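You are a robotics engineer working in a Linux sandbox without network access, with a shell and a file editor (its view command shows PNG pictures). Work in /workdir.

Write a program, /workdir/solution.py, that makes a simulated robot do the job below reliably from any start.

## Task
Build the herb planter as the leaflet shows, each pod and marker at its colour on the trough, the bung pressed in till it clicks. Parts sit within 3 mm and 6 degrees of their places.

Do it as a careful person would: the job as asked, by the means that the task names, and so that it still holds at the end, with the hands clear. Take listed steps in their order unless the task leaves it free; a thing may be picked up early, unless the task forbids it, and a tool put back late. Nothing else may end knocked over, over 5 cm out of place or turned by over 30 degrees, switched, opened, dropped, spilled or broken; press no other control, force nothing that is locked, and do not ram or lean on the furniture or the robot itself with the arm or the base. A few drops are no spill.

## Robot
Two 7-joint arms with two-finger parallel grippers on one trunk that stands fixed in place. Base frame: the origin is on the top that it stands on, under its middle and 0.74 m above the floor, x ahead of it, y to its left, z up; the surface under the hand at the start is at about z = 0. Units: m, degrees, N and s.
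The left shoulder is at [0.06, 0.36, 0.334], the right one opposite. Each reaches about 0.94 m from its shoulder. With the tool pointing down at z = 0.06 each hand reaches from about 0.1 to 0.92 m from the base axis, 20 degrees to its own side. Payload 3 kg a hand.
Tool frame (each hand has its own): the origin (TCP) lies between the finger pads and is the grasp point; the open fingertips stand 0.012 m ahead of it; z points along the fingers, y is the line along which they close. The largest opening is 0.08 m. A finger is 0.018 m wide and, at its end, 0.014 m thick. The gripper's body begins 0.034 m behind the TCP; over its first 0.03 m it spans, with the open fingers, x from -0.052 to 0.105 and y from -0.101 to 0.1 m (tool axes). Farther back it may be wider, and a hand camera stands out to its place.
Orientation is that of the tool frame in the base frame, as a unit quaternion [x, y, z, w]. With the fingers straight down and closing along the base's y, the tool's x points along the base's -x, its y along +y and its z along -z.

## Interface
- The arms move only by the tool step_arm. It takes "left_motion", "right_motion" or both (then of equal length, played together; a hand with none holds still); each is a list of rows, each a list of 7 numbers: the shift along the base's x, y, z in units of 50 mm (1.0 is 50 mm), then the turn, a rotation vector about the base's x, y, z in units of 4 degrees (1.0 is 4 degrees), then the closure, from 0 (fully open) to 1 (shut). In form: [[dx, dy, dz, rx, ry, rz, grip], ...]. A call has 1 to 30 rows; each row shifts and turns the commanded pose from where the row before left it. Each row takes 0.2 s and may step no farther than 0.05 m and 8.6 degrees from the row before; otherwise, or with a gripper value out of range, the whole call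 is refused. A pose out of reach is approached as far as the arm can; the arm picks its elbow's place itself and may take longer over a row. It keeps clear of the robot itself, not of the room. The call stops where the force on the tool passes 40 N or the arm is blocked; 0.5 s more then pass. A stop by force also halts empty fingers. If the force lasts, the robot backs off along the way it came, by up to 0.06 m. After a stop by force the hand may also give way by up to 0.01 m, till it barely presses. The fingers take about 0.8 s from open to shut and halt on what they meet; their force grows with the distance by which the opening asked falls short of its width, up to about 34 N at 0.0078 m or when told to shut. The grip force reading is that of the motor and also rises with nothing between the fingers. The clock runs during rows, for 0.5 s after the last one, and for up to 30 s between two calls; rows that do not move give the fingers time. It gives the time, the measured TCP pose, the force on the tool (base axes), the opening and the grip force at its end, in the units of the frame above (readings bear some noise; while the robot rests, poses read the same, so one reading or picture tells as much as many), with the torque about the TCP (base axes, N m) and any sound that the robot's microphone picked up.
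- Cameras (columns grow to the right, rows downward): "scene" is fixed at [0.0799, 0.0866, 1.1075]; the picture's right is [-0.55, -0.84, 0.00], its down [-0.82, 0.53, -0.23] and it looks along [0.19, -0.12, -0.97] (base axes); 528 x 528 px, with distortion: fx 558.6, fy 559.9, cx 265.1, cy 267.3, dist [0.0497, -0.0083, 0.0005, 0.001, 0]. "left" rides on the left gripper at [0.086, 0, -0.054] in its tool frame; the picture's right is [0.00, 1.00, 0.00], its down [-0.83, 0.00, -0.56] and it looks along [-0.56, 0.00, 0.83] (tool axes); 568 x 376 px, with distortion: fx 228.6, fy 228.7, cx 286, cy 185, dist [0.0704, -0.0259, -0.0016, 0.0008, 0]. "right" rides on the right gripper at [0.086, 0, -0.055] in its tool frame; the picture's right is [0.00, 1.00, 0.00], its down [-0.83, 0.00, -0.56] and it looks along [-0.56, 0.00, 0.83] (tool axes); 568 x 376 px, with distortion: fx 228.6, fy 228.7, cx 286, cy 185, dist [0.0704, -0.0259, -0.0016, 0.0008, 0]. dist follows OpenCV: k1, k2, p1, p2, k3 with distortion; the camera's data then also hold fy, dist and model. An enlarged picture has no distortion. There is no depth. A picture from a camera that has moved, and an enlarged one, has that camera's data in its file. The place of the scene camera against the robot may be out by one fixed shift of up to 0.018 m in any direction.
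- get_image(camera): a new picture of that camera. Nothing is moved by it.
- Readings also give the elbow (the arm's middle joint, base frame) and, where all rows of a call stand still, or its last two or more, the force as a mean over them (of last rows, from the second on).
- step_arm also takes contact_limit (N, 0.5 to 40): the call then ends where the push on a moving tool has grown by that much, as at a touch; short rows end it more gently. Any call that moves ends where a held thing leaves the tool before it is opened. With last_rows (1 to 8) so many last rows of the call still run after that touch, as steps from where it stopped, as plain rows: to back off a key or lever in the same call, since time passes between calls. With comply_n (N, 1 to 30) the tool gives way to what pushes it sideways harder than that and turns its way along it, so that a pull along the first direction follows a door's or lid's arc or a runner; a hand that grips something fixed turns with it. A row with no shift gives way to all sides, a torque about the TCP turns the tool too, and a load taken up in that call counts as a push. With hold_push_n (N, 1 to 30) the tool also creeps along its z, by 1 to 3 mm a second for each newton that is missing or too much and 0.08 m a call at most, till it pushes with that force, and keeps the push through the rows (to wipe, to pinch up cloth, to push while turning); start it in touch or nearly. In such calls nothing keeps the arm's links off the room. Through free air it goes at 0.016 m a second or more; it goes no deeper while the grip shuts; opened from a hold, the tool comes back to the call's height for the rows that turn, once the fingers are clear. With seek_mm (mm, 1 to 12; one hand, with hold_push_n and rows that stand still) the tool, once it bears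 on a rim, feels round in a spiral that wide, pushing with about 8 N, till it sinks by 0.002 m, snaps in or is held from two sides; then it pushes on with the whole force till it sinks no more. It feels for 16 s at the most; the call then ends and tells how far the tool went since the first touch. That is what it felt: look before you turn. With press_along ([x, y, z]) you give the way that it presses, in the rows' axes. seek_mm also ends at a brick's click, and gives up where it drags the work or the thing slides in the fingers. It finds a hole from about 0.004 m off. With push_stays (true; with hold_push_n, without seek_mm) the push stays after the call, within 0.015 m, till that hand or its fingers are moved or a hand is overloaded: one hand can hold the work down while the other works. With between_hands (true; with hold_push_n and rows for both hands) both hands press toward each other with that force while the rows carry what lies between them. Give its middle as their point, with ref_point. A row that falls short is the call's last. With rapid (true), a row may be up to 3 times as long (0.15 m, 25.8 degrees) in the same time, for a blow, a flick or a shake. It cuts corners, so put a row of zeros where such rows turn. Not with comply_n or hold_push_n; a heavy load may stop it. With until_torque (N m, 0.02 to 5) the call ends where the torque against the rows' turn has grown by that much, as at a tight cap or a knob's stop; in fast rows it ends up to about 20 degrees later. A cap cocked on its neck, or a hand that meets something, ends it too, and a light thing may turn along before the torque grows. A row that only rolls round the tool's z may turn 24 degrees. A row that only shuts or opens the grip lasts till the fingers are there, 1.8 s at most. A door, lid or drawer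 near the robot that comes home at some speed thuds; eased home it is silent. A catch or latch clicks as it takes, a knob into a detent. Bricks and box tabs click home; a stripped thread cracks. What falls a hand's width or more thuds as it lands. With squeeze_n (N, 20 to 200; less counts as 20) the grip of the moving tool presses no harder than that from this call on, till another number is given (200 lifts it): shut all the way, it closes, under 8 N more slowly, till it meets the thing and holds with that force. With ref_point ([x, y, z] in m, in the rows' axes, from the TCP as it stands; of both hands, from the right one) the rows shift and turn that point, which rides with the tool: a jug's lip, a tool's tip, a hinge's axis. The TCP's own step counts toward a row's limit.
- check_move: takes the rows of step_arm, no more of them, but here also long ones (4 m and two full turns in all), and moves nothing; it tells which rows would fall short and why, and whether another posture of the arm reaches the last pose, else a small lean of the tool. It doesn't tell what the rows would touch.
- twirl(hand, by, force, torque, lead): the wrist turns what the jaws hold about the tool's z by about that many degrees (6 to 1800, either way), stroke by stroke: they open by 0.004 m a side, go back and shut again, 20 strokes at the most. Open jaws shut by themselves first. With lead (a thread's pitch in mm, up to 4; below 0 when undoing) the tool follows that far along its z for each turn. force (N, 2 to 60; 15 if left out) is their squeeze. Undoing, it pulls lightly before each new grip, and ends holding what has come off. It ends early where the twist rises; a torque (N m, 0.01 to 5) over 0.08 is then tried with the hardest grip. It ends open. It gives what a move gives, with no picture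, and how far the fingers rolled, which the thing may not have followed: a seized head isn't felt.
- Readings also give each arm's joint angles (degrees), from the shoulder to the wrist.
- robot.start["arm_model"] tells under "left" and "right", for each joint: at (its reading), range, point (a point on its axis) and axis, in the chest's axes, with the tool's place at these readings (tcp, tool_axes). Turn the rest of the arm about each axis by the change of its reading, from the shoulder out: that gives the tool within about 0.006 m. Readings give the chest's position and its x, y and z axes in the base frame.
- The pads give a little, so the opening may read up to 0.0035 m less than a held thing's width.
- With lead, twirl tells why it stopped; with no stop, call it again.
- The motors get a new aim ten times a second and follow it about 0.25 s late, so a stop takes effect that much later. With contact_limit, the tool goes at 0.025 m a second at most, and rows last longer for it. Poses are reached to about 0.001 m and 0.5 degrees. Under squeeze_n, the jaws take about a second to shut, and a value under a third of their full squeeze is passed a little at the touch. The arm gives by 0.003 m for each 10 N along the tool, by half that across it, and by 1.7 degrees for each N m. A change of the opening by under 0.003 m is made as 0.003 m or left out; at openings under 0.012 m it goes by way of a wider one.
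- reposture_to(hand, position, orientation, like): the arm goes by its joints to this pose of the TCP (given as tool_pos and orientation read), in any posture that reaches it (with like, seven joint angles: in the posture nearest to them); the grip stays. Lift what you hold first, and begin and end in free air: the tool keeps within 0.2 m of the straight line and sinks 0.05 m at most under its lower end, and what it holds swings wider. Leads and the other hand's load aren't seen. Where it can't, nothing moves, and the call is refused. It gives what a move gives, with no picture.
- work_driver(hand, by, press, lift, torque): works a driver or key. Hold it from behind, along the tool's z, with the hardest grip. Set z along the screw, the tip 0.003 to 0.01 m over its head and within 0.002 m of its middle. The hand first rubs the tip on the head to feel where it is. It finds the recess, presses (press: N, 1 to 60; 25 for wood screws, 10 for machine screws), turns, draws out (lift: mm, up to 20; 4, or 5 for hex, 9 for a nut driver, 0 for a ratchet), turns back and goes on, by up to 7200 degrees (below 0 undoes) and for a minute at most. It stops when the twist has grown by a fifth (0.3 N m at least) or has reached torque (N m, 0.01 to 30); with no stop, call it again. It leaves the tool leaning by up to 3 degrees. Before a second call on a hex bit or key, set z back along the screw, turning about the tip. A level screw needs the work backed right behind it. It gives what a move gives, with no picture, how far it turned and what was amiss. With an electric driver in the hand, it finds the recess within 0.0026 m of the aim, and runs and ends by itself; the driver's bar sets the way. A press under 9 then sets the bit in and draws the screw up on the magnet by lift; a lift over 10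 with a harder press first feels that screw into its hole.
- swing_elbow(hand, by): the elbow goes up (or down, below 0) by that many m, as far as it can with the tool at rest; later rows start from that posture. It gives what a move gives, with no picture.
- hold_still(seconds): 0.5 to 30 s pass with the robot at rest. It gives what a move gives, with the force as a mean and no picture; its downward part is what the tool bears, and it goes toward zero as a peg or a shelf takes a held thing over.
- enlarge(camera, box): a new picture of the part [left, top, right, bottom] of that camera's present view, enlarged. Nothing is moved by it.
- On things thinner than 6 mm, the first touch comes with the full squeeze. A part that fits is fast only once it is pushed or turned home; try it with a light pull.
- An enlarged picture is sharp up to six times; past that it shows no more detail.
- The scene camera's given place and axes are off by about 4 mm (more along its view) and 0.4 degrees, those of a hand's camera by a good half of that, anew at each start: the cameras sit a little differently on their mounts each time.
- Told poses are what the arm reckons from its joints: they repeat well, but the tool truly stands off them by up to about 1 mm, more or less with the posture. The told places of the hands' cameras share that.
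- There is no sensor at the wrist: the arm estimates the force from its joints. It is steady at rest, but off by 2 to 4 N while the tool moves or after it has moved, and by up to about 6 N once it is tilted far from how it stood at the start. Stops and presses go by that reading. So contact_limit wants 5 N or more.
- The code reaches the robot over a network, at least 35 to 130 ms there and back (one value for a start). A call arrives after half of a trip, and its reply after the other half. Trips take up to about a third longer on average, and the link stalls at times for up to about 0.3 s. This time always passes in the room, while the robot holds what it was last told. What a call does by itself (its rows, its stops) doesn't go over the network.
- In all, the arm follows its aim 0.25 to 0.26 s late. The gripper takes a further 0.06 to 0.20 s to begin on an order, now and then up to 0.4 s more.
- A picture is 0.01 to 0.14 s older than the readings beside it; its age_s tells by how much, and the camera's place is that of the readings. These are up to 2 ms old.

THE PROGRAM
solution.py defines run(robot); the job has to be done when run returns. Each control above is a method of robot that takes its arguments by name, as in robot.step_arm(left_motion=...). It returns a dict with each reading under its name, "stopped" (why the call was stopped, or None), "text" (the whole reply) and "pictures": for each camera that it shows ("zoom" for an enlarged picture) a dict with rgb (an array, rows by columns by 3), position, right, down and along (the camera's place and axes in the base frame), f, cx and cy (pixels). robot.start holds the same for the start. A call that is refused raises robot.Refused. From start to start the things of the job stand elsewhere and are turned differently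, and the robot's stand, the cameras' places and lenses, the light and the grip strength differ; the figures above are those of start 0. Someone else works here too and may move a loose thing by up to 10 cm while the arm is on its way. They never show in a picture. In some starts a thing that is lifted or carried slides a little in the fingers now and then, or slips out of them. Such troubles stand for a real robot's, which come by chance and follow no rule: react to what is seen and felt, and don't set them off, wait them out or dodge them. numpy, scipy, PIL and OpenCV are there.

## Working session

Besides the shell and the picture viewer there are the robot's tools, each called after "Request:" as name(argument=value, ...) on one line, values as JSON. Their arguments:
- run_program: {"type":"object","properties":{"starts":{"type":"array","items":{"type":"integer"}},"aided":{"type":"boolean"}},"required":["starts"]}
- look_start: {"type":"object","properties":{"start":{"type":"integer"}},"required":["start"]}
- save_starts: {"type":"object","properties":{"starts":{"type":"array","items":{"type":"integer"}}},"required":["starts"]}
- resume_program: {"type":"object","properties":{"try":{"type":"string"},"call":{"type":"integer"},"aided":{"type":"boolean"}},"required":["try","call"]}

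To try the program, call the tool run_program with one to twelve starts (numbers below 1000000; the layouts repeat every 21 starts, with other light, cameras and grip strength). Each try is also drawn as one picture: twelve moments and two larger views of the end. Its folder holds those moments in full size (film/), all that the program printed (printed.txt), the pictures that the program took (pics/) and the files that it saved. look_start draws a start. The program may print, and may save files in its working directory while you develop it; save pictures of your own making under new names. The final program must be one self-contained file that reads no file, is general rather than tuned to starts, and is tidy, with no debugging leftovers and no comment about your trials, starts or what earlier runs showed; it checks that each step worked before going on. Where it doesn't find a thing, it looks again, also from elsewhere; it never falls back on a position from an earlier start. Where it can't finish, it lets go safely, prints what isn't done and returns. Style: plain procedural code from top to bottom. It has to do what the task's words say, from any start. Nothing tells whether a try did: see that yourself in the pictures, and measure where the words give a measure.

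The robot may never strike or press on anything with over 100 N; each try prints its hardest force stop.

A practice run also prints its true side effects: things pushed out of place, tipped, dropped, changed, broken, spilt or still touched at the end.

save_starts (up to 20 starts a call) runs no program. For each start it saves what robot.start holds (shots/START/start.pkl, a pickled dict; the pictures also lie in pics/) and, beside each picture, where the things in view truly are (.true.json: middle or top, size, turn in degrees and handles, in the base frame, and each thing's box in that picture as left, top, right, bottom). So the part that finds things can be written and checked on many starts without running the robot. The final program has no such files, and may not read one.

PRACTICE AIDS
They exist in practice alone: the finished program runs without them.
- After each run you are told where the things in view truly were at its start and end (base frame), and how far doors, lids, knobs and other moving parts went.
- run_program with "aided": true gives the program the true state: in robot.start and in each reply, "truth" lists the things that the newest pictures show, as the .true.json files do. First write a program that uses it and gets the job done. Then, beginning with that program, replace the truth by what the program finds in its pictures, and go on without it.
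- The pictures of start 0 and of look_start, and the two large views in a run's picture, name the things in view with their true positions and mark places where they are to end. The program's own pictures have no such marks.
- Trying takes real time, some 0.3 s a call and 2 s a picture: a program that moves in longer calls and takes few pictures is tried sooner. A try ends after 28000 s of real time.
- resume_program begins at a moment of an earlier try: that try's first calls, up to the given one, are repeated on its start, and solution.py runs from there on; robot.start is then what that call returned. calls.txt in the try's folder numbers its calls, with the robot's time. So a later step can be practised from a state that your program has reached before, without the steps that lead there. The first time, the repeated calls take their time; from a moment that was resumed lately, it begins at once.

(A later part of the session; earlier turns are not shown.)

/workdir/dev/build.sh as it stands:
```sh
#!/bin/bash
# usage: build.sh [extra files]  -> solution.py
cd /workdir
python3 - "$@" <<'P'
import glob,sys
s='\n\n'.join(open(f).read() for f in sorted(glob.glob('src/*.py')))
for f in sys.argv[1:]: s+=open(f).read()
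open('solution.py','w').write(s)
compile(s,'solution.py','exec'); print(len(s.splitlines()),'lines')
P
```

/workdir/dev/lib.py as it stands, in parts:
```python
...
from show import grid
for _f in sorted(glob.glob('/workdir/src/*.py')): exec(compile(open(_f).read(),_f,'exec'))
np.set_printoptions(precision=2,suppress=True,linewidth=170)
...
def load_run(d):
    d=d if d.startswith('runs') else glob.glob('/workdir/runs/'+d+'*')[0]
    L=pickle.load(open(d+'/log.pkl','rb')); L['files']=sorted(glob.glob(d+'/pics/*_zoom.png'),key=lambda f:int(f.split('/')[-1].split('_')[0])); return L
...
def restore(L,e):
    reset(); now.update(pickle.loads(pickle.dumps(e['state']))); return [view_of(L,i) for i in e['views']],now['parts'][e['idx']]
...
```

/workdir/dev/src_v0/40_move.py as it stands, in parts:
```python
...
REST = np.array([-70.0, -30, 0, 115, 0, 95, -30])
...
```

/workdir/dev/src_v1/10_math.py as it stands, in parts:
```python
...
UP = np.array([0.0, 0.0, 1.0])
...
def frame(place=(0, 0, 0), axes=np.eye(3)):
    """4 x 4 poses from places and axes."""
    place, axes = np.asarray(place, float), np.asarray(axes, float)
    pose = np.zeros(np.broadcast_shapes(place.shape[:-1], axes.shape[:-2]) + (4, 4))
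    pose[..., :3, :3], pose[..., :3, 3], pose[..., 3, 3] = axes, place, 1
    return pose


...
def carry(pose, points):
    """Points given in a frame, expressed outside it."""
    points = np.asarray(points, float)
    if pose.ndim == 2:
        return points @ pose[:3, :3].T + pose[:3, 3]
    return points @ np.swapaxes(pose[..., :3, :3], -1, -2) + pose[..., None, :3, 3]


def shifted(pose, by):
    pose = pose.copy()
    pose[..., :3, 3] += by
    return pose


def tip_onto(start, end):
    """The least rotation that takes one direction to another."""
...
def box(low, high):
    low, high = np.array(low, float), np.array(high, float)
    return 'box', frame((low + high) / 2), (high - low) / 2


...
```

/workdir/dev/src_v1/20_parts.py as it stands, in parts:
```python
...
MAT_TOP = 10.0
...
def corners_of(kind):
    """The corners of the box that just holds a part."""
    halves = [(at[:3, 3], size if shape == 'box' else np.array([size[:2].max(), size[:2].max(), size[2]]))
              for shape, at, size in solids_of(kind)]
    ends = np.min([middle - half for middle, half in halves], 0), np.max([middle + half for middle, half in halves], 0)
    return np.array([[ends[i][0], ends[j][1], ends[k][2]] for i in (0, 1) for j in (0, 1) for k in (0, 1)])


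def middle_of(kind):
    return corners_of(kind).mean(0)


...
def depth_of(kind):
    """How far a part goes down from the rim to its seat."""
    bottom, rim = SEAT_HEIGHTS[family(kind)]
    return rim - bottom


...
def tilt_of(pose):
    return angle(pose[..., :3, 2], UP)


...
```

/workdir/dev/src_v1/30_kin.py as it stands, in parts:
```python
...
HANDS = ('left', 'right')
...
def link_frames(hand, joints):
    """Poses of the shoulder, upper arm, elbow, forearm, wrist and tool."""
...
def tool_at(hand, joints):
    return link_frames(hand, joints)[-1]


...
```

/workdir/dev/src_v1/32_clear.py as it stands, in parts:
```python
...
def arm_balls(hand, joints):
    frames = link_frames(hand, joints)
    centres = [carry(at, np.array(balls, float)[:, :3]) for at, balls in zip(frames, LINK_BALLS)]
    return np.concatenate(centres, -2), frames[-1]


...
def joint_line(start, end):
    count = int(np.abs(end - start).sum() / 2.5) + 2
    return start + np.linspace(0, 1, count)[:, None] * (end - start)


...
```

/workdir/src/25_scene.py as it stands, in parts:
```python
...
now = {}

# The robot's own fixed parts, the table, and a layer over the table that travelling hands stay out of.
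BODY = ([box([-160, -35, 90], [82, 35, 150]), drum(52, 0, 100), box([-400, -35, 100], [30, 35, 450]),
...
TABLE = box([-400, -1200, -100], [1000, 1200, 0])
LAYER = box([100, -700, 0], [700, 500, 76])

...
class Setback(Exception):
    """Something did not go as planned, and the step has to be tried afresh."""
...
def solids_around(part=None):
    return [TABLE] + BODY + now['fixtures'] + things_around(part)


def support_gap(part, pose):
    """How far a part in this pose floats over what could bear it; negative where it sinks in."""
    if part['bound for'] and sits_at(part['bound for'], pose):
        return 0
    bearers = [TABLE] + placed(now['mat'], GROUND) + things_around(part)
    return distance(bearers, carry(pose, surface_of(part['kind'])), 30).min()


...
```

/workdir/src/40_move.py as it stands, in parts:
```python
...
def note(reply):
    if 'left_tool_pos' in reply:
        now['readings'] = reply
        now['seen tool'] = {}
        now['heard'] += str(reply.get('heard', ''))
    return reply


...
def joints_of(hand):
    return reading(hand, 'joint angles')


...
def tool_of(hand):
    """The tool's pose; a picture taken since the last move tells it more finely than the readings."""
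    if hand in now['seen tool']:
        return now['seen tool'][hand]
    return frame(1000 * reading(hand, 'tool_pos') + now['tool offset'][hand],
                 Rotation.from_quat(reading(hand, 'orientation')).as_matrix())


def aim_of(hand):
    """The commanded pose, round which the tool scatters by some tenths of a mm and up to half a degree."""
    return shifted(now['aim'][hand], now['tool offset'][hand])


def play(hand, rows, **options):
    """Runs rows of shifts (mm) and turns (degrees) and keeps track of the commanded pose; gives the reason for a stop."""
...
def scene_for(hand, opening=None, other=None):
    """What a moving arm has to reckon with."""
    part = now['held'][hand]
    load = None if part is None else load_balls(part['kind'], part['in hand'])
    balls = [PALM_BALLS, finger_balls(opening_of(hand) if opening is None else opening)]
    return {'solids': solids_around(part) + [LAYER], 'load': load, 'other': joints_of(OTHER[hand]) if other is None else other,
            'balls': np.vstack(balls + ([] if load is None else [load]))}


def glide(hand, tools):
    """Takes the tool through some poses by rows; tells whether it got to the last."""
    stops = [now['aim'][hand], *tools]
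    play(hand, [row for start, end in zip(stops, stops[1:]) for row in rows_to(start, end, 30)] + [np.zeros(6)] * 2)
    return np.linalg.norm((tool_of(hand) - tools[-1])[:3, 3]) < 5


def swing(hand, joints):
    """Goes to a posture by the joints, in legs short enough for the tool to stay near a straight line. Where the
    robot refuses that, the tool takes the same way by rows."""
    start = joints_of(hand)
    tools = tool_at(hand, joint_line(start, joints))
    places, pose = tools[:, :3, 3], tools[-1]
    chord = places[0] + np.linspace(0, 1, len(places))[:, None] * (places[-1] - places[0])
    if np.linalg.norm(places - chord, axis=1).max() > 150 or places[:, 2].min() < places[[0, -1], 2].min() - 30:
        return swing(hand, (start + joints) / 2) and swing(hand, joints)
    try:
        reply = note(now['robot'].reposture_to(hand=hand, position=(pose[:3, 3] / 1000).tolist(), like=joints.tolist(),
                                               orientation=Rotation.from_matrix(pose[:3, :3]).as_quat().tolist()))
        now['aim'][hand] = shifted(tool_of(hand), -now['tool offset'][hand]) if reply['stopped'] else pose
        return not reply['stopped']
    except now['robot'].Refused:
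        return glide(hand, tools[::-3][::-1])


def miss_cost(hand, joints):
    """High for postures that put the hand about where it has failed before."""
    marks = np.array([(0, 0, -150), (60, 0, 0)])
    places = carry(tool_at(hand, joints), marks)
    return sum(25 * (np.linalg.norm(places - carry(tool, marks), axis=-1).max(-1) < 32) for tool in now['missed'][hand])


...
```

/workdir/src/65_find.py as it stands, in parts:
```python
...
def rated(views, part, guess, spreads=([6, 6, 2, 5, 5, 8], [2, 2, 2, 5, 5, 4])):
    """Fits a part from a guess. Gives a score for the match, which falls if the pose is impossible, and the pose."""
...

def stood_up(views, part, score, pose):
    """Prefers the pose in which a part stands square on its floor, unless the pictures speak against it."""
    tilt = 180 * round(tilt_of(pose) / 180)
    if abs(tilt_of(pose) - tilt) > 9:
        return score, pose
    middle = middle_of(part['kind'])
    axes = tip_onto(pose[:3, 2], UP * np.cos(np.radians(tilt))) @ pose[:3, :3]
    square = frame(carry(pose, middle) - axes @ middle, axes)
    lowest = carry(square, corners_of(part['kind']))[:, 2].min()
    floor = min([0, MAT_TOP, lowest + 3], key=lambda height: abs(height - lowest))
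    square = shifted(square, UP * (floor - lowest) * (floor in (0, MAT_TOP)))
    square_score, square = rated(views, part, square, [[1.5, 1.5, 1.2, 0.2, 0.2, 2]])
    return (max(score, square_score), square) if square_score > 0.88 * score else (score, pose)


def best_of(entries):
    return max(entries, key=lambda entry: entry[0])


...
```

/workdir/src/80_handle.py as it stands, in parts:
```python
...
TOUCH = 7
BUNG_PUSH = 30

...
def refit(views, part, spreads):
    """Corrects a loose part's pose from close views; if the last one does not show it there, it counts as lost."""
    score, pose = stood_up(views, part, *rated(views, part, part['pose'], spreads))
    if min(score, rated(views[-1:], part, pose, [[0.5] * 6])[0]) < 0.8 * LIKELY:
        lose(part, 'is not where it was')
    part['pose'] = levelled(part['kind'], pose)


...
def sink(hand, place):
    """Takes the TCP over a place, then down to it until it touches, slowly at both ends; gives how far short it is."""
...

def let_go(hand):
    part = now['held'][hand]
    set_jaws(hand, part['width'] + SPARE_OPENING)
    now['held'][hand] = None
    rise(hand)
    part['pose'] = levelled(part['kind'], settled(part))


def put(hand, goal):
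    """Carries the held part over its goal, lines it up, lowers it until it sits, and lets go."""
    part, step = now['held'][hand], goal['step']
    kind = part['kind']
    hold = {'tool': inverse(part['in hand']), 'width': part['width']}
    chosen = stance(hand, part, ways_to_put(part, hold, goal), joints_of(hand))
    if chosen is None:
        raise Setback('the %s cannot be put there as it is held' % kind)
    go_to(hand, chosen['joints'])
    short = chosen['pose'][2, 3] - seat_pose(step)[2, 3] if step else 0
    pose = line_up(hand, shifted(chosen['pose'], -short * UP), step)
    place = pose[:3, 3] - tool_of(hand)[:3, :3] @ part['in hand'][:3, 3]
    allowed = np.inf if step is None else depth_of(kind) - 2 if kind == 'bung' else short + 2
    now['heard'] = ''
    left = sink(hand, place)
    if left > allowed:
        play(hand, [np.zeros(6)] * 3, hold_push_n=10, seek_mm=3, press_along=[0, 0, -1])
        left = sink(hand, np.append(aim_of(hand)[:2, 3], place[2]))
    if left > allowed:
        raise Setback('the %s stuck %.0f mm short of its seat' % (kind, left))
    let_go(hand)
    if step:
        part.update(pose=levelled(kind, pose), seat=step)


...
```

View /workdir/dev/v.png

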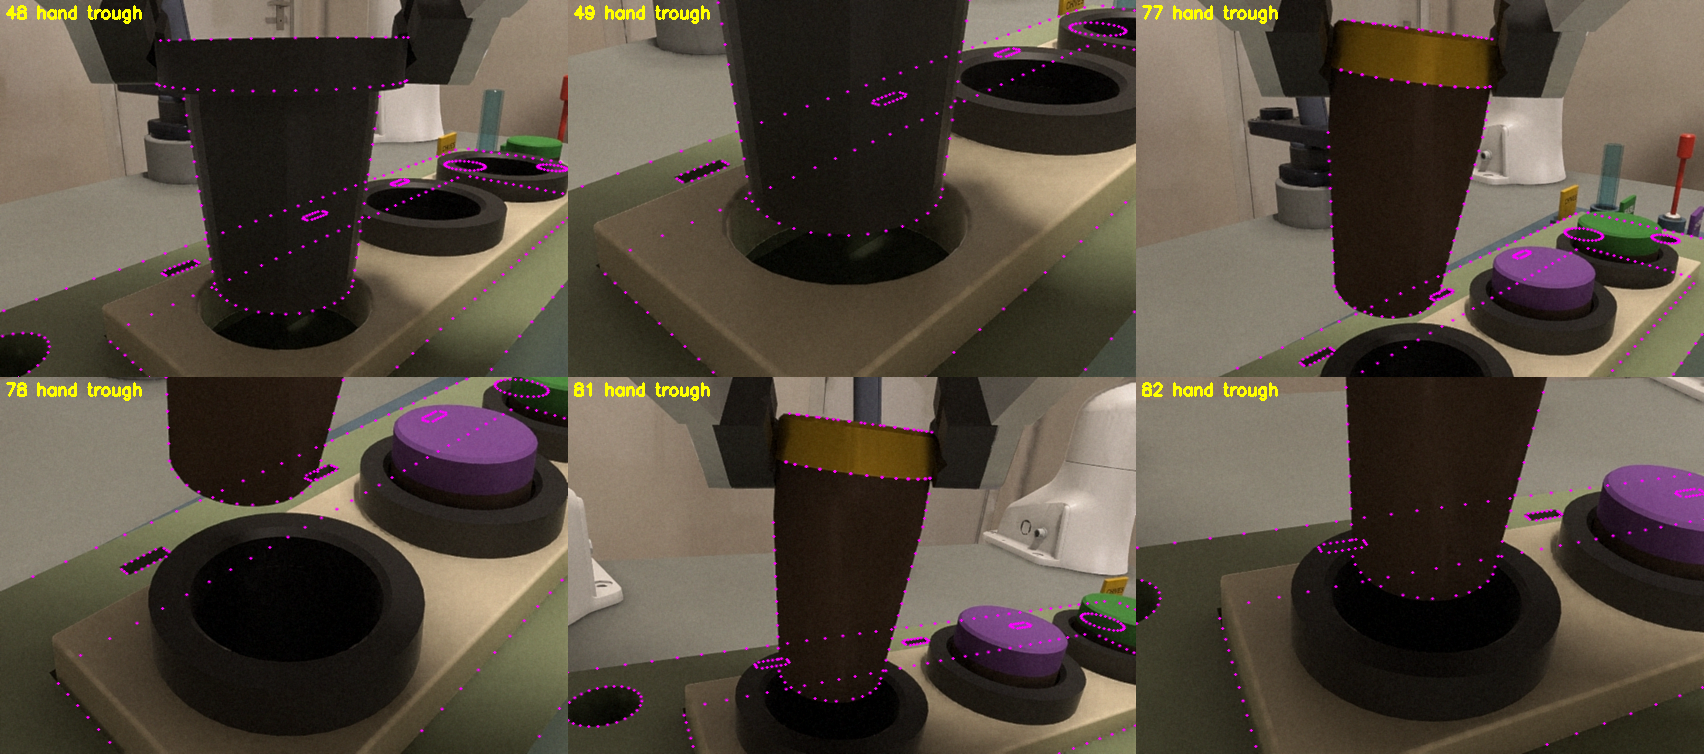

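```bash
cd /workdir && export OMP_NUM_THREADS=1 OPENBLAS_NUM_THREADS=1 && cat dev/ed.py && cat > /tmp/e.py <<'E'
exec(open('/workdir/dev/ed.py').read())
import re
f='/workdir/src/40_move.py'; s=open(f).read()
a=s.index('def swing('); b=s.index('def miss_cost')
s=s[:a]+'''def reposture(hand, joints):
    """Asks the robot to go to a posture by its joints; tells whether it agreed to."""
    pose = tool_at(hand, joints)
    try:
        reply = note(now['robot'].reposture_to(hand=hand, position=(pose[:3, 3] / 1000).tolist(), like=joints.tolist(),
                                               orientation=Rotation.from_matrix(pose[:3, :3]).as_quat().tolist()))
    except now['robot'].Refused:
        return False
    now['aim'][hand] = shifted(tool_of(hand), -now['tool offset'][hand]) if reply['stopped'] else pose
    return True


def swing(hand, joints, splits=5):
    """Goes to a posture in legs short enough for the tool to stay near a straight line and for the robot to agree;
    the shortest go by rows. Tells whether the arm got there."""
    start = joints_of(hand)
    tools = tool_at(hand, joint_line(start, joints))
    places = tools[:, :3, 3]
    chord = places[0] + np.linspace(0, 1, len(places))[:, None] * (places[-1] - places[0])
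    straight = np.linalg.norm(places - chord, axis=1).max() < 150 and places[:, 2].min() > places[[0, -1], 2].min() - 30
    if not (straight and reposture(hand, joints)):
        if splits and np.abs(joints - start).max() > 12:
            return swing(hand, (start + joints) / 2, splits - 1) and swing(hand, joints, splits - 1)
        glide(hand, tools[::-3][::-1])
    elbows = link_frames(hand, [joints, joints_of(hand)])[2][:, :3, 3]
    return np.linalg.norm(tool_of(hand)[:3, 3] - places[-1]) < 6 and np.linalg.norm(elbows[0] - elbows[1]) < 90


'''+s[b:]
s=s.replace('''    """Takes the tool through some poses by rows; tells whether it got to the last."""''','''    """Takes the tool through some poses by rows."""''')
s=s.replace('''    return np.linalg.norm((tool_of(hand) - tools[-1])[:3, 3]) < 5
''','')
s=s.replace("solids_around(part) + [LAYER]","solids_around(part) + FENCE")
open(f,'w').write(s)
f='/workdir/src/25_scene.py'; s=open(f).read()
s=s.replace("# The robot's own fixed parts, the table, and a layer over the table that travelling hands stay out of.","# The robot's own fixed parts, the table, and the space below, beyond and above that travelling arms stay out of.")
s=s.replace("LAYER = box([100, -700, 0], [700, 500, 76])","FENCE = [box([100, -700, 0], [700, 500, 76]), box([790, -1200, 0], [1300, 1200, 1500]), box([-400, -1200, 920], [1300, 1200, 1500])]")
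open(f,'w').write(s)
f='/workdir/src/80_handle.py'; s=open(f).read()
a=s.index("    allowed = np.inf if step is None"); b=s.index("    let_go(hand)\n    if step:")
s=s[:a]+'''    now['heard'] = ''
    if step:
        insert(hand, place, short)
    else:
        sink(hand, place)
'''+s[b:]
s=s.replace('''def let_go(hand):''','''def insert(hand, place, short):
    """Lowers the held part into its seat. Where it catches, it is pushed a little, and on the rim it feels round."""
    kind = now['held'][hand]['kind']
    depth = depth_of(kind)
    wanted, allowed = (depth - 2, depth - 2) if kind == 'bung' else (short + 1.5, short + max(2, depth / 7))
    left = sink(hand, place)
    if left > wanted:
        play(hand, [np.zeros(6)] * 6, hold_push_n=LIGHT_PUSH, press_along=[0, 0, -1])
        left = sink(hand, np.append(aim_of(hand)[:2, 3], place[2]))
    if left > allowed:
        play(hand, [np.zeros(6)] * 3, hold_push_n=LIGHT_PUSH, seek_mm=3, press_along=[0, 0, -1])
        left = sink(hand, np.append(aim_of(hand)[:2, 3], place[2]))
    if left > allowed:
        raise Setback('the %s stuck %.0f mm short of its seat' % (kind, left))


def let_go(hand):''')
s=s.replace("BUNG_PUSH = 30","LIGHT_PUSH, BUNG_PUSH = 10, 30")
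open(f,'w').write(s)
f='/workdir/src/65_find.py'; s=open(f).read()
a=s.index('def stood_up('); b=s.index('def best_of')
s=s[:a]+'''def grounded(views, part, score, pose):
    """Prefers a pose in which a part rests on its floor, and square if it nearly is, unless the pictures speak against it."""
    tilt = 180 * round(tilt_of(pose) / 180)
    if abs(tilt_of(pose) - tilt) > 9:
        rest, spread = shifted(pose, -UP * np.clip(support_gap(part, pose), -6, 6)), [3, 3, 0.3, 2, 2, 2]
    else:
        middle = middle_of(part['kind'])
        axes = tip_onto(pose[:3, 2], UP * np.cos(np.radians(tilt))) @ pose[:3, :3]
        rest = frame(carry(pose, middle) - axes @ middle, axes)
        lowest = carry(rest, corners_of(part['kind']))[:, 2].min()
        floor = min([0, MAT_TOP, lowest + 3], key=lambda height: abs(height - lowest))
        rest, spread = shifted(rest, UP * (floor - lowest) * (floor in (0, MAT_TOP))), [1.5, 1.5, 1.2, 0.2, 0.2, 2]
    rest_score, rest = rated(views, part, rest, [spread])
    return (max(score, rest_score), rest) if rest_score > 0.88 * score else (score, pose)


'''+s[b:]
open(f,'w').write(s)
import glob
for f in glob.glob('/workdir/src/*.py')+['/workdir/dev/tail.py']:
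    s=open(f).read(); open(f,'w').write(s.replace('stood_up','grounded'))
E
python3 /tmp/e.py; grep -n "LAYER" src/*.py dev/tail.py; cat > dev/g2.py <<'E'
exec(open('/workdir/dev/lib.py').read())
for h in HANDS:
    c,t=arm_balls(h,REST); print(t[:3,3],c.max(0),c.min(0))
L=load_run('027_start9')
for e in L['fits']:
    if e['tag']=='refit' and tilt_of(e['pose'])>20:
        V,p=restore(L,e); r=grounded(V,p,*rated(V,p,p['pose'],[[6, 6, 2, 5, 5, 8], [2, 2, 1.5, 4, 4, 3]]))
        print(e['kind'],'%.2f %.2f'%(e['result'][0],r[0]),carry(e['result'][1],middle_of(e['kind'])),carry(r[1],middle_of(e['kind'])),support_gap(p,e['result'][1]),support_gap(p,r[1]),tilt_of(r[1]))
import re
for n,text,tr in L['events']:
    if tr and n in (38,44,71,75): print(n,[(t.get('name'),t.get('middle')) for t in tr if 'basket' in t.get('name') or 'chives pod' in t.get('name')])
E
python3 dev/g2.py
```

```text
def sub(f,a,b,n=1):
    s=open(f).read(); assert a in s,(f,a); open(f,'w').write(s.replace(a,b,n))
def cut(f,a,b,new):
    s=open(f).read(); i=s.index(a); j=s.index(b,i) if b else len(s); open(f,'w').write(s[:i]+new+s[j:])
[311.71 697.8  403.31] [334.37 847.22 674.24] [-41.84 303.71 144.  ]
[ 311.71 -697.8   403.31] [ 338.49 -303.71  674.24] [ -41.53 -847.22  144.  ]
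basket 0.34 0.36 [ 184.06 -417.89   18.99] [ 184.11 -418.94   21.75] -2.8531482 -0.06696936 79.27353024532634
basket 0.36 0.40 [ 184.04 -417.97   19.18] [ 183.97 -418.83   21.76] -2.7453952 -0.0669941 79.13565618498583
basket 0.43 0.45 [ 184.06 -418.16   19.82] [ 182.71 -418.97   22.06] -2.0663242 -0.05669561 78.44865179436644
basket 0.28 0.38 [ 430.7  -436.96   28.04] [ 430.26 -437.28   33.64] -5.7679496 -0.45881802 81.34573772059505
basket 0.36 0.43 [ 431.06 -436.8    29.53] [ 431.1  -436.71   33.03] -3.8901083 -0.25602126 79.36892576426186
yellow pod 0.75 0.75 [170.77 -36.08  17.78] [170.4  -36.07  17.11] 1.230829 0.2309198 83.66356101638144
yellow pod 0.81 0.81 [170.78 -36.07  17.93] [170.32 -36.07  17.16] 1.5597491 0.29688668 83.69976124032786
yellow pod 0.72 0.72 [ 177.71 -220.3    16.62] [ 177.71 -220.3    16.52] 0.12088259 0.027148386 84.43104862760512
yellow pod 0.79 0.79 [ 177.62 -220.3    16.71] [ 177.62 -220.31   16.62] 0.13273424 0.05807916 84.2955077284228
38 [('pot basket', None), ('pot basket', None), ('pot basket', None), ('chives pod', None)]
38 [('pot basket', None), ('pot basket', None), ('pot basket', None), ('chives pod', None)]
38 [('pot basket', None), ('pot basket', None), ('pot basket', None), ('chives pod', None)]
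38 [('pot basket', None), ('pot basket', None), ('pot basket', None), ('chives pod', None)]
38 [('pot basket', None), ('pot basket', None), ('pot basket', None), ('chives pod', None)]
38 [('pot basket', None), ('pot basket', None), ('pot basket', None), ('chives pod', None)]
44 [('pot basket', None), ('pot basket', None), ('pot basket', None), ('chives pod', None)]
71 [('pot basket', None), ('pot basket', None), ('pot basket', None), ('chives pod', None)]
75 [('pot basket', None), ('pot basket', None), ('pot basket', None), ('chives pod', None)]
```

```bash
cd /workdir && sed -i "s/^_wrap('glide'.*/_wrap('glide',after=lambda r,c,h,t:print(_t(),'   glide',t[-1][:3,3]))\n_wrap('reposture',after=lambda r,c,h,q:(not r or np.abs(q-joints_of(h)).max()>20) and print(_t(),'   reposture',r,q.round(),joints_of(h).round()))/" dev/tail.py && dev/build.sh dev/tail.py
```

```text
2116 lines
```

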